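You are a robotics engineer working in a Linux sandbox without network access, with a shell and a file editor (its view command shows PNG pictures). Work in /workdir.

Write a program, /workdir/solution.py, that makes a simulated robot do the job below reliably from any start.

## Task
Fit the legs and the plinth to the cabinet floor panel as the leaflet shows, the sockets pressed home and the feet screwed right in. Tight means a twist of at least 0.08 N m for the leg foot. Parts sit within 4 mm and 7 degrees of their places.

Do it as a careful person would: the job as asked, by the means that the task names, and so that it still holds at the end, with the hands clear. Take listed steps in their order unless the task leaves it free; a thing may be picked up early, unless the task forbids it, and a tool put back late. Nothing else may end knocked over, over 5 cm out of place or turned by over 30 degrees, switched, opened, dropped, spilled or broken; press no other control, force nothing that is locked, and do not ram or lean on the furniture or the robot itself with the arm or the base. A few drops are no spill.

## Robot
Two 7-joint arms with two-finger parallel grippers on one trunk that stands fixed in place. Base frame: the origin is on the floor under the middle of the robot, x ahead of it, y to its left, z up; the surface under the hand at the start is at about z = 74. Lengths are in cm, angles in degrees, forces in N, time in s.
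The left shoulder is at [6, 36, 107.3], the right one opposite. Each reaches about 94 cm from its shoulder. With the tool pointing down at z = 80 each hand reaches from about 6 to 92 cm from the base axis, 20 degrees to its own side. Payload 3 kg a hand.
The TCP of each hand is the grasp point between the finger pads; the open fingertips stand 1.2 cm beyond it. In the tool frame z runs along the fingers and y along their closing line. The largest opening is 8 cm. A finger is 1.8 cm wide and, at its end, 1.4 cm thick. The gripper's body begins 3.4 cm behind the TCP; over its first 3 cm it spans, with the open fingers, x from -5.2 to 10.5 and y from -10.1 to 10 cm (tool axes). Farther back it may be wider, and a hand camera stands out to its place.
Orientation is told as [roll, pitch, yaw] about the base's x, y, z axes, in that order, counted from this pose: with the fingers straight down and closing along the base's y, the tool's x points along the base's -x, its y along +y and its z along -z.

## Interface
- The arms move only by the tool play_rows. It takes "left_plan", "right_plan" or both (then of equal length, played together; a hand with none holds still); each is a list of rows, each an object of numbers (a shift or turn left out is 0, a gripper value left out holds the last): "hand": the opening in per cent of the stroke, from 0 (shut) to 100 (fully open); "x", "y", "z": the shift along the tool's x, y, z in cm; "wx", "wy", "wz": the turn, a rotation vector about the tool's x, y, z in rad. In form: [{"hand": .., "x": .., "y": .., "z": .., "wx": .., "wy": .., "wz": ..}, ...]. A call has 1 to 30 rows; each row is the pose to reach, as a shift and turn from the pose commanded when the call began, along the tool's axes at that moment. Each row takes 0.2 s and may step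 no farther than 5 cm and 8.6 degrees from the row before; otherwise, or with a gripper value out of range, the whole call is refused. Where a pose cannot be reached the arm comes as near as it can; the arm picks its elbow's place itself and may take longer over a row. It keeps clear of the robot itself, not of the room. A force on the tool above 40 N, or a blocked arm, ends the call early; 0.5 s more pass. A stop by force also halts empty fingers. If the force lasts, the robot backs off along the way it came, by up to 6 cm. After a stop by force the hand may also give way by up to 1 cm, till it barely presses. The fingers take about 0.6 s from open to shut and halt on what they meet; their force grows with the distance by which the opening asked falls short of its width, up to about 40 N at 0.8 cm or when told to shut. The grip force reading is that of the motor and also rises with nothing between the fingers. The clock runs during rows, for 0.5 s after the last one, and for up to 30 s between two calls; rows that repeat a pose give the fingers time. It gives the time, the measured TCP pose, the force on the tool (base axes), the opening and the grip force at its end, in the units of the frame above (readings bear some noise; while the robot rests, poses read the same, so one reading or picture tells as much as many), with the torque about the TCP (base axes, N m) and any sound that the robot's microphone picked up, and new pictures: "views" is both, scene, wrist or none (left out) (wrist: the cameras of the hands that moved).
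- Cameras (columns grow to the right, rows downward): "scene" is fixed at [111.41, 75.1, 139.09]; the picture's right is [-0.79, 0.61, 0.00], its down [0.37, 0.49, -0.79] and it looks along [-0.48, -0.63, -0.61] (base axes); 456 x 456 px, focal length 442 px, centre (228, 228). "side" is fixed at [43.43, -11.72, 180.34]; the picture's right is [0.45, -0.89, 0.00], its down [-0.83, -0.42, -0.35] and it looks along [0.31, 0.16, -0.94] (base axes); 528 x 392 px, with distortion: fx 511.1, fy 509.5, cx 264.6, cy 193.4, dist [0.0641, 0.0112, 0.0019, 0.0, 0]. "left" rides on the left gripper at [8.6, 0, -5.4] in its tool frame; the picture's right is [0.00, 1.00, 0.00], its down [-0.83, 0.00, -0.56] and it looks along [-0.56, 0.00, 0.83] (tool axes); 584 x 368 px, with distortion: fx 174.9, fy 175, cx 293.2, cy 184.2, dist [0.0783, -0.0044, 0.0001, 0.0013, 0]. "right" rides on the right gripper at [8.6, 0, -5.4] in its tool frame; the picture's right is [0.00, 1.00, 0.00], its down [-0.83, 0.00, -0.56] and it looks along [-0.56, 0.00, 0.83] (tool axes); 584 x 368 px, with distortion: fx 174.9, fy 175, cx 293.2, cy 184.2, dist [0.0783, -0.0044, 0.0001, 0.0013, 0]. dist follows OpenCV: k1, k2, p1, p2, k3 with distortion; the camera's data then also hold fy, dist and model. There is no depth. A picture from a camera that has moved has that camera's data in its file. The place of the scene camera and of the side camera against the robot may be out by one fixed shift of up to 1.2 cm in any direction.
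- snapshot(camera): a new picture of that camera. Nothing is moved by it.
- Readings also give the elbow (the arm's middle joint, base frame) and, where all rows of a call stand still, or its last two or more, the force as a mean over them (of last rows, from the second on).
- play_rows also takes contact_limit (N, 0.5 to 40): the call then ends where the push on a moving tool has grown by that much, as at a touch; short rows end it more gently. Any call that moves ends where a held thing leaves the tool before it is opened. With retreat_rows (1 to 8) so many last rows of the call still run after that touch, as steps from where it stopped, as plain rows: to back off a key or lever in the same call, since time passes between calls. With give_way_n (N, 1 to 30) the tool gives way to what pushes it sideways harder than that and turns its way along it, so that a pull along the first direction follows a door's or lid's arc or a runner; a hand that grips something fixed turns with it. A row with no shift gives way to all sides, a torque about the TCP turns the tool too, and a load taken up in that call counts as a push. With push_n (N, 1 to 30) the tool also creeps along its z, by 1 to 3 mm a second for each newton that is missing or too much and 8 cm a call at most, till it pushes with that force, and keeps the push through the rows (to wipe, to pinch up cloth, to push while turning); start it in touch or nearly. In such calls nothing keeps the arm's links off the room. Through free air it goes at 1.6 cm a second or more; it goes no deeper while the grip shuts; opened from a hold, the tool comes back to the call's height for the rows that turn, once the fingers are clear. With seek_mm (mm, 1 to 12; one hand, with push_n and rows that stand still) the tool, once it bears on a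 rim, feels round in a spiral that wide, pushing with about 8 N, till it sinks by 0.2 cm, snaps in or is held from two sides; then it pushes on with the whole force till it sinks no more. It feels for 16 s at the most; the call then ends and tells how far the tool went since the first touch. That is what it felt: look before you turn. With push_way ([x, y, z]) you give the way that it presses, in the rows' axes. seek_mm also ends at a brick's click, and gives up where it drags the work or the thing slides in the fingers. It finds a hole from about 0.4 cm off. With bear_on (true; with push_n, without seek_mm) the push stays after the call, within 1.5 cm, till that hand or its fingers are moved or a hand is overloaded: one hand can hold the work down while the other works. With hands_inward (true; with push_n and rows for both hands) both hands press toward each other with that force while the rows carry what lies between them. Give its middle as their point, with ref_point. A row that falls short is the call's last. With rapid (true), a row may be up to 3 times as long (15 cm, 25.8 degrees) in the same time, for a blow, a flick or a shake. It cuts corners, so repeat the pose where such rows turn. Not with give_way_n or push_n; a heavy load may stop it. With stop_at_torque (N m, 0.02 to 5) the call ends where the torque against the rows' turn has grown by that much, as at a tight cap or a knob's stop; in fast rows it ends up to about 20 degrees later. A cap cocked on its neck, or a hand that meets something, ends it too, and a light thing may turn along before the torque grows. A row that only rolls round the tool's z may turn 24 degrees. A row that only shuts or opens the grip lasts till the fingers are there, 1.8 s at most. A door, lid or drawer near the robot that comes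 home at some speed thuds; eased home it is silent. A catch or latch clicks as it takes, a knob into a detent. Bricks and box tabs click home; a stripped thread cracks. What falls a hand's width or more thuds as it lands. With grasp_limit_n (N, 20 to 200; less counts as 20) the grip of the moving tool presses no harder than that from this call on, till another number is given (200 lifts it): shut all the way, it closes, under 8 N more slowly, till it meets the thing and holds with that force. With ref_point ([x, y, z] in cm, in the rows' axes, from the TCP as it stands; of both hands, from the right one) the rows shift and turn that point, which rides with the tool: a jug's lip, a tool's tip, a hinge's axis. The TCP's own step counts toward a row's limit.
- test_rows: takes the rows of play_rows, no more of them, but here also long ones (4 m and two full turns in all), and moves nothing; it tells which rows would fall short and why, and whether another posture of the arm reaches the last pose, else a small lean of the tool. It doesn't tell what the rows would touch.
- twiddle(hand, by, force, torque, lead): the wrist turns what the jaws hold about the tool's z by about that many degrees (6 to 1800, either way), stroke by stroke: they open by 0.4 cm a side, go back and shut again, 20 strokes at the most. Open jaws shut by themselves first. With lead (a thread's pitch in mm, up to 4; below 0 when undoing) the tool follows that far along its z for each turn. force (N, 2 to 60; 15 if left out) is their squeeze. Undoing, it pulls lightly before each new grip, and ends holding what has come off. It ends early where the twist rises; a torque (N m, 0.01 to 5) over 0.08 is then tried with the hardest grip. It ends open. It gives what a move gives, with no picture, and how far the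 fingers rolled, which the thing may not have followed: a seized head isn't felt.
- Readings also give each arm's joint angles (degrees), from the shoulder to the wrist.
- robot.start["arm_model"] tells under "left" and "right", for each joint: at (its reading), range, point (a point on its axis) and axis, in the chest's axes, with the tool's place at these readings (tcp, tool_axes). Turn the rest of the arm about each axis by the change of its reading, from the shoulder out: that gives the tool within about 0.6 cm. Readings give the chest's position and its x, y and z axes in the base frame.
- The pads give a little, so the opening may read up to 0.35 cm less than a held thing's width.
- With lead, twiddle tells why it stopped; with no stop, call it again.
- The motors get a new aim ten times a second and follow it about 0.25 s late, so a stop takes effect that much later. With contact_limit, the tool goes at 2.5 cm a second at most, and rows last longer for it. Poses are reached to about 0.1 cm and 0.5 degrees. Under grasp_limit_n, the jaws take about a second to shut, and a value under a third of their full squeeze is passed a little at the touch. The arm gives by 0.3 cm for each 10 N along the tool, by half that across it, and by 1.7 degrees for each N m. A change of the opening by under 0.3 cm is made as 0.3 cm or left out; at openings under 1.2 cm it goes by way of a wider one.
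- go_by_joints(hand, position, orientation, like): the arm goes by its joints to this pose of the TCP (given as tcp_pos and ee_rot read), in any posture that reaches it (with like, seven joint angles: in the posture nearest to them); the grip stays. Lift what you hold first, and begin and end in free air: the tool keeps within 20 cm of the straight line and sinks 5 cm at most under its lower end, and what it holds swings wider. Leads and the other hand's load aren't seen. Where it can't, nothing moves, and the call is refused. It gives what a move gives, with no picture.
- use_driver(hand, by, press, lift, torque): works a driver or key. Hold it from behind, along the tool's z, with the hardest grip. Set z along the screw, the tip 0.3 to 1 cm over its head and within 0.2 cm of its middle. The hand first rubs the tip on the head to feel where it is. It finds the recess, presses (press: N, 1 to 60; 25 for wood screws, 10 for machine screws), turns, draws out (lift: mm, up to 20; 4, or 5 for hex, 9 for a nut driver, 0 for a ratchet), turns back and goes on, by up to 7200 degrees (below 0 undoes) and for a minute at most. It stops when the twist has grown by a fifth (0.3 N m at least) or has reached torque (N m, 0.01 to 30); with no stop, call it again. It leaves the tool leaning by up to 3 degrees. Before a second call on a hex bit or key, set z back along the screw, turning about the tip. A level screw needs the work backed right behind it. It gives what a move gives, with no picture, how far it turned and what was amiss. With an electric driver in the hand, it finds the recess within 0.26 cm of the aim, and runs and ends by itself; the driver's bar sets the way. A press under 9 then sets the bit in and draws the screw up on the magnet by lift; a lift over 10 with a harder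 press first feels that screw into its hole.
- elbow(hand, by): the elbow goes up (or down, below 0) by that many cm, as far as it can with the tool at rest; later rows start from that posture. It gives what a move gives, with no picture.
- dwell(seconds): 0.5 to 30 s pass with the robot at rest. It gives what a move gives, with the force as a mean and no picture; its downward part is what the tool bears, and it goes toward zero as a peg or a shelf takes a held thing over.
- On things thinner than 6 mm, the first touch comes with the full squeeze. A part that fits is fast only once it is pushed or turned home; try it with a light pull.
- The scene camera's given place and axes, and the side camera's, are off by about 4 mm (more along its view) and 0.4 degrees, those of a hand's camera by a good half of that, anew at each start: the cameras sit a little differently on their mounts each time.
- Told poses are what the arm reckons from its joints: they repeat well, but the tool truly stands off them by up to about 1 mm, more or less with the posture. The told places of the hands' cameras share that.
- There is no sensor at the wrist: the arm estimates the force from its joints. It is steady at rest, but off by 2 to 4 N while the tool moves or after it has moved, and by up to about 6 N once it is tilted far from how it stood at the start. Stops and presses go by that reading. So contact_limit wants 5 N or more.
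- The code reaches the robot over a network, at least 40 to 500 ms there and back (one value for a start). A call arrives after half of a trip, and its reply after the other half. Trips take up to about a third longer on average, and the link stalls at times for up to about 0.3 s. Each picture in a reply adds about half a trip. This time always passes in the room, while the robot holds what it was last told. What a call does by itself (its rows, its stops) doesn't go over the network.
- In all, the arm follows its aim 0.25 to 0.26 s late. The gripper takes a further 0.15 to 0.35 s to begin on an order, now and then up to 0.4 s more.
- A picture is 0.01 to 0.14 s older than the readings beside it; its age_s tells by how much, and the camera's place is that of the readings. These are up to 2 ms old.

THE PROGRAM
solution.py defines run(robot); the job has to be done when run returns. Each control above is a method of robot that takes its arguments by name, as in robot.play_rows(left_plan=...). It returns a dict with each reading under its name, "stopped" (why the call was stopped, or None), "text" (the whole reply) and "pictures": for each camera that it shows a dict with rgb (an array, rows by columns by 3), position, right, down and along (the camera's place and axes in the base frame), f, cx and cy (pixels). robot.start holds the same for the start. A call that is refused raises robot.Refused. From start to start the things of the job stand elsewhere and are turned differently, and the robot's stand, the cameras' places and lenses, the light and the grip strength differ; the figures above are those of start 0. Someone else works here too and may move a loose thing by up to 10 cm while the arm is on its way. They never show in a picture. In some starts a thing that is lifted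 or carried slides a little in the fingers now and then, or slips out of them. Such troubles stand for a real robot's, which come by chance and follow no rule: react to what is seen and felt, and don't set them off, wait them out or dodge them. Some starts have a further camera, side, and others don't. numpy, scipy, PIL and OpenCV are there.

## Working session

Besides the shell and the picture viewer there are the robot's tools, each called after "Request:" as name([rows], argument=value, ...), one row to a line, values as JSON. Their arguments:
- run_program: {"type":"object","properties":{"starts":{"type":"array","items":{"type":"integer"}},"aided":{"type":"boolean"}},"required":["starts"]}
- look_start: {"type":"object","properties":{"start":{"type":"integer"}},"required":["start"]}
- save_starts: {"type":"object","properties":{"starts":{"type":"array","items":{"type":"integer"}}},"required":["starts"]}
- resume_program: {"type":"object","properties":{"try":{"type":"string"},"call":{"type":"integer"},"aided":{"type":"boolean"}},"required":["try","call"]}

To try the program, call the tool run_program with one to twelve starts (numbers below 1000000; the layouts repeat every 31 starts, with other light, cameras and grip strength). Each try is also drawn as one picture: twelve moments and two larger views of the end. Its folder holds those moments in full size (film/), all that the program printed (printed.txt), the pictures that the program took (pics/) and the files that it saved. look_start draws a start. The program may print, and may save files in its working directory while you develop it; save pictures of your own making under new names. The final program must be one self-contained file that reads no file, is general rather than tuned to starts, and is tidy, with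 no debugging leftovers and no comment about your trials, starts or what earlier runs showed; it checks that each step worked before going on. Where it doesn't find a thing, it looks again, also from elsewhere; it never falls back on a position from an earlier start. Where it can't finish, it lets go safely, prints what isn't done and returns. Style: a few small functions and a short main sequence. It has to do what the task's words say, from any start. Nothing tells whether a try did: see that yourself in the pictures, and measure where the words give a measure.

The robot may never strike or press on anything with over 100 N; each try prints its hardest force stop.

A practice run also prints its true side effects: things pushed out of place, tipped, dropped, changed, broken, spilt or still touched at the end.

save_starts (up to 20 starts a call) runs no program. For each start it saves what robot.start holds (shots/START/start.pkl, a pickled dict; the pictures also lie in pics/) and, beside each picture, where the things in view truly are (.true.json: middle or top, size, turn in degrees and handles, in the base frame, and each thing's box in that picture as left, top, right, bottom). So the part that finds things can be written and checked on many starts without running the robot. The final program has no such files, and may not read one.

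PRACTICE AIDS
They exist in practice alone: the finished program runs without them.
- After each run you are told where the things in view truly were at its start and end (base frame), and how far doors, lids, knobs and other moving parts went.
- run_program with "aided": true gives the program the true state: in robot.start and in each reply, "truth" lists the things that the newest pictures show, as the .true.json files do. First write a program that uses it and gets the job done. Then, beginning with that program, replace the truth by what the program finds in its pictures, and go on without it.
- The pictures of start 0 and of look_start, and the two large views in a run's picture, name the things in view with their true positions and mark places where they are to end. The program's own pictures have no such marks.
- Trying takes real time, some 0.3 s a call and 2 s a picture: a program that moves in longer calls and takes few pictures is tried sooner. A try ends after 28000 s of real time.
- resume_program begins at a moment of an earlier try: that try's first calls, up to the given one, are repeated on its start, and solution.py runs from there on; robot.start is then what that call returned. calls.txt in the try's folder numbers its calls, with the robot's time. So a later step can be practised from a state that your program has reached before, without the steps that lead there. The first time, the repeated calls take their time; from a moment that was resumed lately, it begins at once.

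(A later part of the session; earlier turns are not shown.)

Request:
run_program(starts=[423,426,428,431,433,434], aided=true)

```text
start 423: the program ran to its end; ended at 612 s after 357 calls; force stops 0; side effects: none; picture: runs/040_start423/film.png
truly, at the start (base frame, cm): cabinet floor panel middle [72.5, 10.4, 74.9], turned -84.0 degrees; leg tube middle [83.2, -11.4, 80.2], turned -89.0 degrees; leg tube middle [83.4, -17.4, 80.2], turned -89.0 degrees; leg tube middle [83.5, -23.4, 80.2], turned -89.0 degrees; leg tube middle [83.6, -29.4, 80.2], turned -89.0 degrees; plinth clip middle [81.9, 43.0, 77.1], turned -87.0 degrees; plinth clip middle [82.4, 34.0, 77.1], turned -87.0 degrees; plinth middle [74.2, 49.7, 83.6], turned 3.0 degrees; leg socket middle [65.1, 42.2, 77.1], turned -87.0 degrees; leg foot middle [64.8, -15.8, 76.1], turned -89.0 degrees; leg socket middle [65.5, 33.2, 77.1], turned -87.0 degrees; leg foot middle [75.2, -34.3, 75.8], turned -155.0 degrees; leg socket middle [73.1, 42.6, 77.1], turned -87.0 degrees; leg foot middle [73.8, -15.6, 76.1], turned -89.0 degrees; leg socket middle [73.5, 33.6, 77.1], turned -87.0 degrees; leg foot middle [74.0, -25.6, 76.1], turned -89.0 degrees
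truly, at the end (base frame, cm): cabinet floor panel middle [68.1, 11.3, 74.9], turned -83.0 degrees; leg tube middle [59.5, 1.4, 82.0], turned -84.0 degrees; leg tube middle [57.4, 18.9, 82.0], turned -85.0 degrees; leg tube middle [74.5, 20.9, 82.0], turned -83.0 degrees; leg tube middle [76.6, 3.4, 82.0], turned -82.0 degrees; plinth clip middle [75.3, 21.0, 79.1], turned -84.0 degrees; plinth clip middle [77.4, 3.5, 79.1], turned -84.0 degrees; plinth middle [74.2, 49.7, 83.6], turned 3.0 degrees; leg socket middle [74.5, 20.9, 76.5], turned -83.0 degrees; leg foot middle [64.8, -15.8, 76.1], turned -89.0 degrees; leg socket middle [59.5, 1.4, 76.5], turned -83.0 degrees; leg foot middle [75.2, -34.3, 75.8], turned -155.0 degrees; leg socket middle [76.6, 3.4, 76.5], turned 97.0 degrees; leg foot middle [73.8, -15.6, 76.1], turned -89.0 degrees; leg socket middle [57.4, 18.9, 76.5], turned -83.0 degrees; leg foot middle [74.0, -25.6, 76.1], turned -89.0 degrees
Stopping: test over.
Not done: 4 x foot, 1 x plinth.

start 426: the program ran to its end; ended at 675 s after 371 calls; force stops 0; side effects: none; picture: runs/040_start426/film.png
truly, at the start (base frame, cm): cabinet floor panel middle [73.8, 8.2, 74.9], turned -90.0 degrees; leg tube middle [84.3, -13.7, 80.2], turned -96.0 degrees; leg tube middle [83.6, -19.7, 80.2], turned -96.0 degrees; leg tube middle [83.0, -25.6, 80.2], turned -96.0 degrees; leg tube middle [82.3, -31.6, 80.2], turned -96.0 degrees; plinth clip middle [81.2, 37.6, 77.1], turned -98.0 degrees; plinth clip middle [79.9, 28.7, 77.1], turned -98.0 degrees; plinth middle [74.9, 45.7, 83.6], turned -8.0 degrees; leg socket middle [64.5, 40.0, 77.1], turned -98.0 degrees; leg foot middle [65.5, -15.6, 76.1], turned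 -96.0 degrees; leg socket middle [63.2, 31.1, 77.1], turned -98.0 degrees; leg foot middle [64.2, -35.1, 75.8], turned -58.0 degrees; leg socket middle [72.4, 38.9, 77.1], turned -98.0 degrees; leg foot middle [74.4, -16.6, 76.1], turned -96.0 degrees; leg socket middle [71.1, 30.0, 77.1], turned -98.0 degrees; leg foot middle [73.3, -26.5, 76.1], turned -96.0 degrees
truly, at the end (base frame, cm): cabinet floor panel middle [67.9, 8.8, 74.9], turned -89.0 degrees; leg tube middle [58.3, -0.1, 82.0], turned -89.0 degrees; leg tube middle [58.1, 17.5, 82.0], turned -88.0 degrees; leg tube middle [75.6, 0.1, 82.0], turned -150.0 degrees; leg tube middle [75.3, 17.7, 82.0], turned -89.0 degrees; plinth clip middle [76.2, 17.7, 79.1], turned -88.0 degrees; plinth clip middle [76.4, 0.1, 79.1], turned -92.0 degrees; plinth middle [74.9, 45.7, 83.6], turned -8.0 degrees; leg socket middle [75.3, 17.7, 76.6], turned -89.0 degrees; leg foot middle [65.5, -15.6, 76.1], turned -96.0 degrees; leg socket middle [58.4, -0.2, 76.6], turned -89.0 degrees; leg foot middle [64.2, -35.1, 75.8], turned -58.0 degrees; leg socket middle [75.6, 0.1, 76.6], turned 91.0 degrees; leg foot middle [74.4, -16.6, 76.1], turned -96.0 degrees; leg socket middle [58.1, 17.4, 76.6], turned -89.0 degrees; leg foot middle [73.3, -26.5, 76.1], turned -96.0 degrees
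Stopping: test over.
Not done: 4 x foot, 1 x plinth.

start 428: the program ran to its end; ended at 804 s after 397 calls; force stops 0; side effects: none; picture: runs/040_start428/film.png
truly, at the start (base frame, cm): cabinet floor panel middle [69.4, 17.5, 74.9], turned -90.0 degrees; leg tube middle [85.6, -2.1, 80.2], turned -91.0 degrees; leg tube middle [85.5, -8.1, 80.2], turned -91.0 degrees; leg tube middle [85.4, -14.1, 80.2], turned -91.0 degrees; leg tube middle [85.3, -20.1, 80.2], turned -91.0 degrees; plinth clip middle [76.9, 50.2, 77.1], turned -88.0 degrees; plinth clip middle [77.2, 41.2, 77.1], turned -88.0 degrees; plinth middle [69.2, 57.0, 83.6], turned 2.0 degrees; leg socket middle [60.0, 49.5, 77.1], turned -88.0 degrees; leg foot middle [67.1, -5.7, 76.1], turned -91.0 degrees; leg socket middle [60.4, 40.5, 77.1], turned -88.0 degrees; leg foot middle [66.9, -15.7, 76.1], turned -91.0 degrees; leg socket middle [68.0, 49.8, 77.1], turned -88.0 degrees; leg foot middle [76.1, -5.9, 76.1], turned -91.0 degrees; leg socket middle [68.4, 40.8, 77.1], turned -88.0 degrees; leg foot middle [75.9, -15.9, 76.1], turned -91.0 degrees
truly, at the end (base frame, cm): cabinet floor panel middle [65.0, 18.6, 74.9], turned -86.0 degrees; leg tube middle [56.0, 9.1, 82.0], turned -86.0 degrees; leg tube middle [54.6, 26.6, 82.0], turned -88.0 degrees; leg tube middle [73.1, 10.4, 82.0], turned -86.0 degrees; leg tube middle [71.8, 27.8, 82.0], turned -86.0 degrees; plinth clip middle [72.7, 27.9, 79.1], turned -83.0 degrees; plinth clip middle [73.9, 10.5, 79.1], turned -82.0 degrees; plinth middle [69.2, 57.0, 83.6], turned 2.0 degrees; leg socket middle [71.8, 27.9, 76.5], turned -86.0 degrees; leg foot middle [67.1, -5.7, 76.1], turned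 -91.0 degrees; leg socket middle [55.9, 9.0, 76.5], turned -86.0 degrees; leg foot middle [66.9, -15.7, 76.1], turned -91.0 degrees; leg socket middle [73.1, 10.4, 76.5], turned -86.0 degrees; leg foot middle [76.1, -5.9, 76.1], turned -91.0 degrees; leg socket middle [54.6, 26.6, 76.6], turned -86.0 degrees; leg foot middle [75.9, -15.9, 76.1], turned -91.0 degrees
Stopping: test over.
Not done: 4 x foot, 1 x plinth.

start 431: the program ran to its end; ended at 689 s after 361 calls; force stops 0; side effects: none; picture: runs/040_start431/film.png
truly, at the start (base frame, cm): cabinet floor panel middle [74.0, 8.0, 74.9], turned -90.0 degrees; leg tube middle [83.2, -11.3, 80.2], turned -93.0 degrees; leg tube middle [82.8, -17.3, 80.2], turned -93.0 degrees; leg tube middle [82.5, -23.3, 80.2], turned -93.0 degrees; leg tube middle [82.1, -29.3, 80.2], turned -93.0 degrees; plinth clip middle [80.1, 37.8, 77.1], turned -99.0 degrees; plinth clip middle [78.7, 29.0, 77.1], turned -99.0 degrees; plinth middle [74.0, 46.0, 83.6], turned -9.0 degrees; leg socket middle [63.5, 40.5, 77.1], turned -99.0 degrees; leg foot middle [64.5, -14.3, 76.1], turned -93.0 degrees; leg socket middle [62.1, 31.6, 77.1], turned -99.0 degrees; leg foot middle [71.7, -34.7, 75.8], turned -14.0 degrees; leg socket middle [71.4, 39.2, 77.1], turned -99.0 degrees; leg foot middle [73.5, -14.8, 76.1], turned -93.0 degrees; leg socket middle [70.0, 30.4, 77.1], turned -99.0 degrees; leg foot middle [72.9, -24.8, 76.1], turned -93.0 degrees
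truly, at the end (base frame, cm): cabinet floor panel middle [67.6, 8.6, 74.9], turned -89.0 degrees; leg tube middle [58.1, -0.4, 82.0], turned -88.0 degrees; leg tube middle [75.0, 17.4, 82.0], turned -89.0 degrees; leg tube middle [57.8, 17.2, 82.0], turned -89.0 degrees; leg tube middle [75.3, -0.1, 82.0], turned -88.0 degrees; plinth clip middle [75.8, 17.4, 79.1], turned -89.0 degrees; plinth clip middle [76.1, -0.1, 79.1], turned -89.0 degrees; plinth middle [74.0, 46.0, 83.6], turned -9.0 degrees; leg socket middle [75.0, 17.5, 76.6], turned -89.0 degrees; leg foot middle [64.5, -14.3, 76.1], turned -93.0 degrees; leg socket middle [58.1, -0.4, 76.5], turned -89.0 degrees; leg foot middle [71.7, -34.7, 75.8], turned -14.0 degrees; leg socket middle [75.3, -0.1, 76.6], turned 91.0 degrees; leg foot middle [73.5, -14.8, 76.1], turned -93.0 degrees; leg socket middle [57.8, 17.2, 76.5], turned -89.0 degrees; leg foot middle [72.9, -24.8, 76.1], turned -93.0 degrees
Stopping: test over.
Not done: 4 x foot, 1 x plinth.

start 433: the program ran to its end; ended at 754 s after 432 calls; force stops 0; side effects: none; picture: runs/040_start433/film.png
truly, at the start (base frame, cm): cabinet floor panel middle [69.5, 9.1, 74.9], turned -90.0 degrees; leg tube middle [83.0, -11.5, 80.2], turned -90.0 degrees; leg tube middle [83.0, -17.5, 80.2], turned -90.0 degrees; leg tube middle [83.0, -23.5, 80.2], turned -90.0 degrees; leg tube middle [83.0, -29.5, 80.2], turned -90.0 degrees; plinth clip middle [76.6, 41.2, 77.1], turned -83.0 degrees; plinth clip middle [77.6, 32.3, 77.1], turned -83.0 degrees; plinth middle [68.4, 47.4, 83.6], turned 7.0 degrees; leg socket middle [59.8, 39.2, 77.1], turned -83.0 degrees; leg foot middle [64.5, -15.5, 76.1], turned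 -90.0 degrees; leg socket middle [60.9, 30.3, 77.1], turned -83.0 degrees; leg foot middle [64.4, -33.4, 75.8], turned -99.0 degrees; leg socket middle [67.8, 40.2, 77.1], turned -83.0 degrees; leg foot middle [73.5, -15.5, 76.1], turned -90.0 degrees; leg socket middle [68.8, 31.2, 77.1], turned -83.0 degrees; leg foot middle [73.5, -25.5, 76.1], turned -90.0 degrees
truly, at the end (base frame, cm): cabinet floor panel middle [67.3, 9.5, 74.9], turned -89.0 degrees; leg tube middle [57.7, 0.5, 82.0], turned -89.0 degrees; leg tube middle [57.5, 18.1, 82.0], turned -90.0 degrees; leg tube middle [74.7, 18.3, 82.0], turned -89.0 degrees; leg tube middle [74.9, 0.7, 82.0], turned -88.0 degrees; plinth clip middle [75.5, 18.3, 79.1], turned -87.0 degrees; plinth clip middle [75.7, 0.7, 79.1], turned -88.0 degrees; plinth middle [68.4, 47.4, 83.6], turned 7.0 degrees; leg socket middle [74.7, 18.3, 76.5], turned -89.0 degrees; leg foot middle [64.5, -15.5, 76.1], turned -90.0 degrees; leg socket middle [57.7, 0.5, 76.5], turned -89.0 degrees; leg foot middle [64.4, -33.4, 75.8], turned -99.0 degrees; leg socket middle [74.9, 0.8, 76.5], turned -89.0 degrees; leg foot middle [73.5, -15.5, 76.1], turned -90.0 degrees; leg socket middle [57.5, 18.1, 76.5], turned -89.0 degrees; leg foot middle [73.5, -25.5, 76.1], turned -90.0 degrees
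Trouble: the left hand did not get there: stopped in row 7 (left hand): the held thing left the tool.
Stopping: test over.
Not done: 4 x foot, 1 x plinth.

start 434: the program ran to its end; ended at 1781 s after 926 calls; force stops 0; side effects: none; picture: runs/040_start434/film.png
truly, at the start (base frame, cm): cabinet floor panel middle [69.9, 10.8, 74.9], turned -86.0 degrees; leg tube middle [86.5, -13.9, 80.2], turned -100.0 degrees; leg tube middle [85.4, -19.8, 80.2], turned -100.0 degrees; leg tube middle [84.3, -25.7, 80.2], turned -100.0 degrees; leg tube middle [83.2, -31.6, 80.2], turned -100.0 degrees; plinth clip middle [81.3, 44.1, 77.1], turned -80.0 degrees; plinth clip middle [82.9, 35.3, 77.1], turned -80.0 degrees; plinth middle [72.7, 49.7, 83.6], turned 10.0 degrees; leg socket middle [64.7, 41.1, 77.1], turned -80.0 degrees; leg foot middle [67.5, -14.5, 76.1], turned -100.0 degrees; leg socket middle [66.3, 32.2, 77.1], turned -80.0 degrees; leg foot middle [68.9, -35.0, 75.8], turned -85.0 degrees; leg socket middle [72.5, 42.5, 77.1], turned -80.0 degrees; leg foot middle [76.4, -16.1, 76.1], turned -100.0 degrees; leg socket middle [74.2, 33.7, 77.1], turned -80.0 degrees; leg foot middle [65.7, -24.3, 76.1], turned -123.0 degrees
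truly, at the end (base frame, cm): cabinet floor panel middle [65.3, 11.8, 74.9], turned -81.0 degrees; leg tube middle [57.2, 1.5, 82.0], turned -81.0 degrees; leg tube middle [54.3, 18.9, 82.0], turned -83.0 degrees; leg tube middle [71.4, 21.6, 82.0], turned -81.0 degrees; leg tube middle [74.1, 4.3, 82.0], turned -81.0 degrees; plinth clip middle [72.2, 21.2, 79.1], turned -116.0 degrees; plinth clip middle [75.0, 4.4, 79.1], turned -81.0 degrees; plinth middle [72.7, 49.7, 83.6], turned 10.0 degrees; leg socket middle [71.3, 21.6, 76.6], turned -81.0 degrees; leg foot middle [67.5, -14.5, 76.1], turned -100.0 degrees; leg socket middle [57.1, 1.5, 76.6], turned -81.0 degrees; leg foot middle [68.9, -35.0, 75.8], turned -85.0 degrees; leg socket middle [74.1, 4.3, 76.6], turned 99.0 degrees; leg foot middle [76.4, -16.1, 76.1], turned -100.0 degrees; leg socket middle [54.3, 18.9, 76.6], turned -81.0 degrees; leg foot middle [65.7, -24.3, 76.1], turned -123.0 degrees
Trouble: a clip is not where it was.
Trouble: a clip is not where it was.
Trouble: a clip is not where it was.
Trouble: a clip is not where it was.
Trouble: a clip is not where it was.
Trouble: a clip is not where it was.
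Trouble: a clip is not where it was.
Trouble: a clip is not where it was.
Trouble: a clip is not where it was.
Trouble: a clip is not where it was.
Trouble: a clip is not where it was.
Not done: 1 x clip, 4 x foot, 1 x plinth.
```

```bash
cd /workdir; for s in 423 426 428 431 433 434; do echo == $s; grep -E " twist -?[0-9]|clip_turn v|poking|slide_panel|UPSET|leant on|inspect False" runs/040_start$s/log.txt | sed -E 's/ +/ /g; s/err\[[^]]*\]//; s/ lean0.0.*//; s/ slack.*//' | cut -c1-100 | head -22; done; grep -E "sits .*clip|follow_panel" runs/040_start434/log.txt | tail -12 | cut -c1-120
```

```text
== 423
147s #81 slide_panel [-3.75 0. 0. ]
472s #284 twist 10
502s #303 twist -15
519s #315 clip_turn v77 leg 1 8.5  yaw0.3
519s #315 poking_move left -8.5 lean 24
549s #329 clip_turn v81 leg 1 -0.6  yaw0.1
569s #338 clip_turn v85 leg 0 -13.0  yaw-0.2
569s #338 poking_move left 13.0 lean 36
599s #352 clip_turn v89 leg 0 -0.9  yaw-0.1
== 426
161s #82 slide_panel [-5.25 0. 0. ]
509s #292 twist -15
542s #311 twist -22
560s #323 clip_turn v77 leg 1 -15.1  yaw-0.4
560s #323 poking_move right 15.1 lean 30
606s #342 clip_turn v81 leg 1 -2.4  yaw0.3
627s #351 clip_turn v85 leg 0 -17.7  yaw0.0
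627s #351 poking_move left 17.7 lean 36
661s #366 clip_turn v89 leg 0 0.8  yaw-0.5
== 428
534s #277 twist -15
571s #296 twist -7
591s #308 clip_turn v73 leg 1 -11.4  yaw-0.4
591s #308 poking_move none
618s #320 slide_panel [-2.5 0. 0. ]
637s #329 clip_turn v80 leg 1 -11.3  yaw0.3
637s #329 poking_move none
662s #341 slide_panel [-2.5 0. 0. ]
682s #350 clip_turn v87 leg 1 -11.3  yaw0.0
682s #350 poking_move right 11.3 lean 36
731s #369 clip_turn v91 leg 1 4.0  yaw0.3
753s #378 clip_turn v95 leg 0 -6.1  yaw0.2
753s #378 poking_move left 6.1 lean 30
789s #392 clip_turn v99 leg 0 2.2  yaw-0.6
== 431
167s #82 slide_panel [-5.75 0. 0. ]
516s #283 twist -7
550s #302 twist 15
578s #316 clip_turn v77 leg 1 -7.7  yaw0.3
578s #316 poking_move right 7.7 lean 30
612s #330 clip_turn v81 leg 1 0.2  yaw0.2
640s #342 clip_turn v85 leg 0 19.1  yaw0.1
640s #342 poking_move left -19.1 lean 30
675s #356 clip_turn v89 leg 0 -0.1  yaw-0.1
== 433
155s #83 slide_panel [-1.5 0. 0. ]
236s #134 UPSET the left hand did not get there: stopped in row 7 (left hand): the held thing left t
605s #351 twist 15
646s #378 twist 10
662s #390 clip_turn v95 leg 1 15.8  yaw0.5
662s #390 poking_move left -15.8 lean 30
692s #404 clip_turn v99 leg 1 2.0  yaw0.6
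712s #413 clip_turn v103 leg 0 8.1  yaw0.7
712s #413 poking_move left -8.1 lean 30
742s #427 clip_turn v107 leg 0 -4.2  yaw-6.6
== 434
451s #278 twist -35
484s #297 twist -35
503s #309 clip_turn v73 leg 1 -33.7  yaw0.6
503s #309 poking_move right 25.0 lean 36
546s #328 UPSET a clip is not where it was clip_turn
636s #373 clip_turn v93 leg 1 -8.8  yaw0.5
636s #373 poking_move none
668s #388 slide_panel [-2.5 0. 0. ]
689s #399 clip_turn v100 leg 1 -9.2  yaw0.6
689s #399 poking_move none
721s #414 slide_panel [-2.5 0. 0. ]
742s #425 clip_turn v107 leg 1 -8.9  yaw0.0
742s #425 poking_move right 8.9 lean 30
787s #444 UPSET a clip is not where it was clip_turn
878s #489 UPSET a clip is not where it was clip_turn
969s #534 clip_turn v143 leg 1 -2.2  yaw-2.1
989s #543 UPSET a clip is not where it was clip_turn
1081s #588 clip_turn v163 leg 1 -0.1  yaw-0.1
1101s #597 UPSET a clip is not where it was clip_turn
1191s #642 clip_turn v183 leg 1 0.5  yaw0.4
1211s #651 UPSET a clip is not where it was clip_turn
1302s #696 clip_turn v203 leg 1 0.8  yaw0.8
1528s #804 follow_panel v243 q0.86 err[ 0.11 -0.03  0.  ] yaw0.1 lean0.0/0
1549s #813 follow_panel v247 q0.91 err[ 0.16 -0.04  0.  ] yaw0.1 lean0.0/0
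1580s #827 follow_panel v251 q0.87 err[ 0.16 -0.03  0.  ] yaw-0.1 lean0.0/0
1611s #846 sits v259 clip 1 q0.39 err[ 0.08 -0.03  0.  ] yaw-0.7 lean0.0/0
1611s #846 sits v259 clip 0 q0.41 err[0.15 0.56 0.  ] yaw34.9 lean0.0/0
1639s #858 follow_panel v263 q0.89 err[ 0.18 -0.    0.  ] yaw-0.1 lean0.0/0
1659s #867 follow_panel v267 q0.90 err[ 0.16 -0.02  0.  ] yaw-0.0 lean0.0/0
1690s #881 follow_panel v271 q0.88 err[ 0.19 -0.04  0.  ] yaw0.1 lean0.0/0
1721s #900 sits v279 clip 1 q0.37 err[ 0.13 -0.    0.  ] yaw0.6 lean0.0/0
1721s #900 sits v279 clip 0 q0.41 err[0.16 0.57 0.  ] yaw35.1 lean0.0/0
1749s #912 follow_panel v283 q0.89 err[0.2  0.01 0.  ] yaw-0.1 lean0.0/0
1769s #921 follow_panel v287 q0.89 err[ 0.13 -0.03  0.  ] yaw-0.0 lean0.0/0
```

```bash
cd /workdir; ls; wc -l src/*.py; cat mk.sh; cat src/d_bench.py
```

```text
L.py
__pycache__
base.py
c1.py
c2.py
c3.py
cases.pkl
dev.py
devlog.py
e1.py
e10.py
e2.py
e3.py
e4.py
e5.py
e6.py
e7.py
e8.py
e9.py
ed.py
found
geo.py
h1.py
h10.py
h11.py
h12.py
h13.py
h14.py
h15.py
h16.py
h17.py
h18.py
h19.py
h2.py
h20.py
h21.py
h22.py
h23.py
h24.py
h25.py
h26.py
h27.py
h28.py
h29.py
h3.py
h30.py
h31.py
h32.py
h33.py
h34.py
h35.py
h36.py
h37.py
h38.py
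h39.py
h4.py
h40.py
h41.py
h42.py
h43.py
h44.py
h5.py
h50.py
h51.py
h52.err
h52.out
h52.py
h53.py
h54.py
h55.py
h56.py
h57.py
h58.py
h59.py
h6.py
h60.py
h61.py
h62.py
h63.py
h64.py
h65.py
h66.py
h67.py
h68.py
h69.py
h7.py
h70.py
h71.py
h8.py
h9.py
held.pkl
lg.sh
lr.sh
lt.sh
lu.sh
m1.py
mk.sh
mont.py
o.png
o1.png
o2.png
p.out
p1.py
pics
q.py
runs
shots
solution.py
src
src_v1
src_v2
src_v3
src_v4
src_v5
src_v6
src_v7
src_v8
start0
t1.py
t10.py
t11.py
t2.py
t3.py
t4.py
t5.py
t6.py
t7.py
t8.py
t9.py
tp.py
tp1.txt
tp2.txt
trays.pkl
tt.py
u1.py
u2.py
u3.py
u4.py
u5.py
u6.py
u7.py
v
vm.py
x0.py
x1.py
xd.py
xe.py
xf.py
xg.py
xh.py
xm.py
xr.py
xs.py
xt.py
  169 src/a_geometry.py
  427 src/b_vision.py
  166 src/c_arm.py
  303 src/d_bench.py
  199 src/e_plan.py
  382 src/f_steps.py
 1646 total
#!/bin/bash
# mk.sh [extra files]: solution.py = src/* + extras
cd /workdir; python3 - "$@" <<'PY'
import sys,glob
open('solution.py','w').write('\n\n'.join(open(f).read() for f in sorted(glob.glob('src/*.py')))+''.join(open(f).read() for f in sys.argv[1:]))
PY
python3 -m py_compile solution.py && wc -l solution.py
# ---------------------------------------------------------------- the bench

ROUNDS = ((72, 32, 105), (68, 24, 108), (76, 40, 104))  # where to look from: ahead, beside the panel, height


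class Part:
    """A part: loose, with its pose in the base frame, or on a leg, with its pose on the panel."""

    def __init__(self, kind, pose, leg=None):
        self.kind, self.pose, self.leg = kind, pose, leg
        self.handled = False  # a hand has been at it since it was last seen
        self.done = False


class Bench:
    """The two arms and all that is known of the things before them."""
    MAP = Grid(0.3, [TRAY_TOP])

    def __init__(self, robot):
        self.arms = [Arm(robot, 'left'), Arm(robot, 'right')]
        self.panel = None
        self.parts = []
        self.ground = np.full(self.MAP.points.shape[:2], TRAY_TOP, np.float32)
        self.table = np.zeros(self.ground.shape, bool)  # where parts can lie

    def where(self, part):
        return part.pose if part.leg is None else self.panel @ part.pose

    def fitted(self, kind, leg):
        return next((part for part in self.parts if (part.kind, part.leg) == (kind, leg)), None)

    def vacant(self, kind):
        return [leg for leg in KINDS[kind].legs if not self.fitted(kind, leg)]

    def loose(self, kind):
        """The loose parts of a kind; if some lie on the panel, where they are in the way, only those."""
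        loose = [part for part in self.parts if (part.kind, part.leg) == (kind, None)]
        return [part for part in loose if over_panel(self.panel, part.pose[:3, 3])] or loose

    def things(self, *without):
        """Kind and pose of the parts that are not in a hand."""
        without += tuple(arm.load for arm in self.arms)
        return [(part.kind, self.where(part)) for part in self.parts if part not in without]

    def heights(self, margin, *without):
        """A map of the highest thing within a margin of each cell."""
        panel = [] if self.panel is None else [('panel', self.panel)]
        return self.MAP.heights(self.things(*without) + panel, margin, self.ground)

    def floor(self):
        """A map of the surfaces that parts can lie on; inf elsewhere."""
        return np.where(self.table, self.MAP.heights([('panel', self.panel)], 0, self.ground), np.inf)

    def clearance(self, heights, points):
        """How far the points stay above a map of heights."""
        return (points[:, 2] - heights[self.MAP.cells(points)]).min()

    def free_spots(self, part):
        """Level places with room for a part, one about the panel and one before each arm."""
        floor, room = self.heights(0, part), 0
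        for level in (TABLE, PANEL_TOP, TRAY_TOP)[:2 if part.kind == 'tube' else 3]:  # a tray's holes would tip a tube
            flat = np.pad((abs(floor - level) < 0.1) & self.table, 1)
            room += ndimage.distance_transform_edt(flat, self.MAP.size)[1:-1, 1:-1].clip(max=12)
        free = room > (7.5 if part.kind == 'tube' else 4.5)
        spots = np.c_[self.MAP.points[free][:, 0, :2], floor[free]]
        aims = [self.panel[:3, 3]] + [arm.shoulder + (58, 0, -30) for arm in self.arms]
        return [spots[(norm(spots - aim, axis=1) - 2 * room[free]).argmin()] for aim in aims if free.any()]

    def travel(self, arm, goal, width=None):
        """Take a hand and its load up, over all that is in the way, and down to the goal."""
        points, heights = hand_points(8), self.heights(1.5)
        if arm.load:
            points = np.vstack([points, place(arm.held, points_of(arm.load.kind))])
        way = arm.way(arm.pose, [goal], 1.5)
        level = max(pose[2, 3] - self.clearance(heights, arm.bulk(pose, points)) for pose in way) + 3
        up, over = (arm.leant(raised(pose, max(level - pose[2, 3], 0))) for pose in (arm.pose, goal))
        if norm((goal - arm.pose)[:2, 3]) > 1 or angle_between(goal, arm.pose) > 3 or level < goal[2, 3]:
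            arm.must_go(up, over, width=width)
        if level > goal[2, 3]:
            arm.must_go(goal, step=1.2, width=width)

    def park(self, arm):
        if norm(arm.pose - arm.rest) > 0.5:
            self.travel(arm, arm.rest, width=8)
            arm.unwind()

    def make_way(self, arm):
        """Get an arm ready for work, with the other one out of its way."""
        for other in self.arms:
            if other is not arm or arm.wound:
                self.park(other)

    def look_from(self, arm, at, yaw):
        """Take a picture from a place, or from as near to it as the arm gets."""
        pose = tool(at, yaw)
        while arm.slack(pose) < 1:
            pose = shifted(pose, unit(arm.shoulder - pose[:3, 3]) * (1, 1, 0))
        self.make_way(arm)
        rise = max(3 - self.clearance(self.heights(1.5), place(pose, hand_points(8))), 0)
        with contextlib.suppress(Upset):
            self.travel(arm, arm.leant(raised(pose, rise)))
        return arm.look()

    def look_across(self, arm, pose):
        """A picture of a place of work with the hand turned by a quarter: one picture alone ranges poorly."""
        yaw = heading(pose @ FINGERS_DOWN) - np.copysign(90, arm.split(pose)[5])
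        return self.look_from(arm, (*pose[:2, 3], SAFE_LEVEL + 2), yaw)

    def look_round(self, x, aside, height):
        """Pictures of the bench left and right of the panel, each from four sides."""
        return [self.look_from(arm, (x + ahead, self.panel[1, 3] + (aside + out) * arm.side, height), yaw * arm.side)
                for arm in self.arms for ahead, out, yaw in ((0, -13, 60), (0, 2, 0), (2, 14, -65), (8, 2, -175))]

    def look_closely(self, at):
        """Pictures of a spot from close by, from four sides."""
        arm = min(self.arms, key=lambda arm: norm(arm.shoulder - at))
        return [self.look_from(arm, at + 9 * UP, yaw * arm.side) for yaw in (90, 0, -90, -175)]

    def find_panel(self):
        """Find the bare panel, and set up both hand cameras on its holes. Gives the pictures."""
        left = self.arms[0]
        views = []
        for x, y in ((70, 14), (76, 0), (70, 30), (62, 10)):
            views.append(self.look_from(left, (x, y, 106), 0))
            self.panel, score = spot_panel(views)
            if score > 0.75:
                break
        else:
            self.panel = None
            raise Upset('the panel was not found')
        for arm in self.arms:
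            for x, y, z, yaw in ((-3, 2, 17, 70), (-3, 4, 20, 0), (-3, 7, 17, -75), (-6, 2, 17, -170)):
                views.append(self.look_from(arm, place(self.panel, np.array([x, y * arm.side, z])), yaw * arm.side))
        self.panel = spot_panel(views)[0]
        views += self.look_round(*ROUNDS[0])
        rough, self.panel = self.panel, None
        for x, y in ((0, 0), (0, 1.3), (0, -1.3), (1.3, 0), (-1.3, 0)):
            panel, quality = calibrate(views, shifted(rough, (x, y, 0)))
            if quality > 0.7:
                self.panel = panel
                return views
        raise Upset("the panel's holes were not made out")

    def follow_panel(self, views, hiding=()):
        """Refine the panel's pose by its holes and sockets; gives how well they were met."""
        def measure(panel, reach):
            standing = [(part.kind, panel @ part.pose) for part in self.parts if part.leg is not None]
            return [edges(view, 'socket' if self.fitted('socket', leg) else 'holes', at, reach,
                          [other for other in standing if norm(other[1] - at) > 0.1] + list(hiding), ground=PANEL_TOP)
                    for view in views for leg in range(4) for at in [panel @ seat('socket', leg, 0)]]

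        def swung(turn, x, y):
            start = self.panel @ frame((x, y, 0), turn) @ frame((-x, -y, 0))
            return fit(measure, start, (0.5, 0.5, 0.01, 0, 0, 2))
        panel, quality = swung(0, 0, 0)
        if quality < 0.75:  # work on a leg may have swung the panel round it
            other = max((swung(turn, *leg) for turn in (3, -3, 6, -6) for leg in LEGS), key=lambda found: found[1])
            panel, quality = other if other[1] > 0.83 else (panel, quality)
        if quality > 0.5:
            self.panel = panel
        return quality

    def refind_panel(self, arm, fewest=2):
        """Find the panel again after it has moved. Gives the pictures."""
        views = []
        for x, y, yaw in ((-2, 2, 0), (2, 6, -75), (4, 0, -170), (0, -4, 70)):
            views.append(self.look_from(arm, self.panel[:3, 3] + (x, y * arm.side, 28), yaw * arm.side))
            panel, score = spot_panel(views)
            if len(views) >= fewest and score > 0.6:
                before, self.panel = self.panel, panel
                if self.follow_panel(views) > 0.6:
                    return views
                self.panel = before
        raise Upset('the panel was not found again')

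    def sight(self, part, view, earlier):
        """Refine where a part stands; gives how far that is from where it was thought to be."""
        views = [view, *earlier]
        if part.leg is not None and self.follow_panel(views) < 0.4:
            raise Upset('the panel is not where it was')
        before = self.where(part)
        if part.leg is None:
            pose, quality = best_fit(views, part.kind, before, self.things(part), (1, 1, 0.02, 0.1, 0.1, 8))
        else:
            pose, quality = fit_part(views, part.kind, before, self.things(part), FIXED)
        if quality < 0.45 or part.kind == 'tube' and fit_part([view], 'tube', pose, self.things(part), FIXED)[1] < 0.5:
            raise Upset(f'a {part.kind} is not where it was')
        part.pose = pose if part.leg is None else inv(self.panel) @ pose
        return norm((pose - before)[:3, 3])

    def tube_top_offset(self, view, leg, hiding):
        """How far the top of a fitted tube stands off the axis of its leg."""
        tube = self.fitted('tube', leg)
        if not tube:
            return np.zeros(3)
        pose, others = self.where(tube), self.things(tube) + hiding
        leaning, quality = fit(lambda at, reach: [edges(view, 'tube', at, reach, others)],
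                               pose, (0.03, 0.03, 0.01, 1.5, 1.5, 0), reaches=(0.4, 0.4, 0.2, 0.2))
        return (place(leaning, 11.6 * UP) - place(pose, 11.6 * UP)) * (1, 1, 0) * (quality > 0.5)

    def sits(self, part, views):
        """How well the pictures show a part where it should be. A fitted clip may have swung round."""
        before = self.where(part)
        if part.kind == 'clip' and part.leg is not None:
            return best_fit(views, 'clip', before, self.things(part), SWIVEL)[1] - 0.12
        pose, quality = fit_part(views, part.kind, before, self.things(part), FIXED)
        return quality * (norm((pose - before)[:3, 3]) < 0.45)

    def inspect(self, arm, part):
        """See whether a part sits in its place on the panel, if need be from several sides."""
        view = arm.look()
        if self.follow_panel([view]) > 0.45 and self.sits(part, [view]) > 0.5:
            return True
        return self.sits(part, self.refind_panel(arm)) > 0.45

    def still_there(self, part, views):
        """Whether a part is where it was. One that was seen fitted is, unless pictures see through its place."""
        if part.leg is None:
            return not part.handled and self.sits(part, views) > 0.55
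        spot = middle(part.kind, self.where(part)) + UP * (part.kind == 'foot')
        if part.handled:
            return self.sits(part, views + self.look_closely(spot)) > 0.5
        return self.sits(part, views) > 0.4 or sum(view.bare(spot, self.panel) for view in views) < 2

    def clip_turn(self, clip):
        """How far a fitted clip has swung round on its tube."""
        views = self.look_closely(self.where(clip)[:3, 3] + 5 * UP)
        if self.follow_panel(views) < 0.4:
            raise Upset('the panel is not where it was')
        pose, quality = best_fit(views, 'clip', self.where(clip), self.things(clip), SWIVEL)
        if quality < 0.55:
            raise Upset('a clip is not where it was')
        clip.pose = frame(clip.pose[:3, 3], heading(inv(self.panel) @ pose))
        return heading(clip.pose)

    def plinth_offset(self, arm, plinth):
        """How far the fitted plinth stands off the panel's middle, seen from behind with both ends in sight."""
        views = [self.look_from(arm, place(self.panel, np.array([x, 0, 23])), heading(self.panel)) for x in (5, 9)]
        if self.follow_panel(views) < 0.6:
            raise Upset('the panel is not where it was')
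        pose, quality = fit_part(views, 'plinth', self.where(plinth), self.things(plinth), (0.1, 1, 0.05, 0.1, 0.1, 1))
        if quality < 0.45:
            raise Upset('the plinth is not where it was')
        return (inv(self.panel) @ pose)[1, 3]

    def missing(self):
        return sum(len(spec.legs) for spec in KINDS.values()) - len(self.parts)

    def undone(self):
        """What is left to do, in words."""
        done = Counter(part.kind for part in self.parts if part.done)
        return ', '.join(f'{left} x {kind}' for kind, spec in KINDS.items() if (left := len(spec.legs) - done[kind]))

    def add(self, found):
        """List new parts. One that seems to stand nearly upright, a little off the surface, stands on it."""
        for kind, pose in found:
            level = self.floor()[self.MAP.cells(pose[None, :3, 3])][0]
            flat = pose[2, 2] > 0.975 and abs(pose[2, 3] - level) < 0.7
            self.parts.append(Part(kind, frame((*pose[:2, 3], level), heading(pose)) if flat else pose))

    def search(self, views):
        """List the parts that are missing: many as they were laid out, the last two however they lie."""
        def find(pictures, stances, least=0.5):
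            return find_parts(pictures, self.panel, self.floor(), stances, self.things(), least)
        if self.missing() > 2:
            self.add(find(views, LAID_OUT))
        if self.missing() in (1, 2):
            count = len(self.parts)
            self.add(find(views, LAID_OUT + FALLEN, 0.3))
            close = [view for part in self.parts[count:] for view in self.look_closely(middle(part.kind, part.pose))]
            del self.parts[count:]
            found = find(views + close, LAID_OUT + FALLEN, 0.4) if close else []
            self.add([(kind, any_way_round(views + close, kind, pose, self.things())) for kind, pose in found])

    def take_stock(self):
        """Find the panel and all parts, looking again from elsewhere for those that are missing."""
        if self.panel is None:
            views = self.find_panel()
        else:
            views = self.refind_panel(self.arms[0], 4) + self.look_round(*ROUNDS[0])
        self.map_ground(views)
        self.parts = [part for part in self.parts if self.still_there(part, views)]
        for part in self.parts:
            part.handled = False
            if part.leg is not None and part.kind not in ('foot', 'plinth'):
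                part.done = part.kind != 'clip' or part.done and not self.vacant('plinth')
        self.search(views)
        for place_to_look in ROUNDS[1:]:
            if self.missing():
                self.search(self.look_round(*place_to_look))

    def map_ground(self, views):
        """Map the table, the trays on it, and the slope of whatever stands behind them."""
        cells = self.MAP.points[..., 0, :]
        blue, low_blue = np.array([[view.sample(view.blue / (view.light + 0.4), at) for view in views]
                                   for at in (cells, cells + (TABLE - TRAY_TOP) * UP)])
        top = (low_blue > 0.13).any(0)
        seen_past = (blue > -0.1) & [view.bare(cells, self.panel) for view in views]
        trays = patches(((blue < -0.2).sum(0) > 2) & ~seen_past.any(0), rectangle_round)
        behind = ~top & ~trays & ~over_panel(self.panel, cells) & (cells[..., 0] > 85)
        slope = 1.8 * self.MAP.size * ndimage.binary_opening(behind, np.ones((15, 45))).cumsum(0)
        self.ground = np.float32(np.where(trays, TRAY_TOP, TABLE + slope))
        self.table = patches(top, cv2.convexHull) & (trays | (slope == 0))
```

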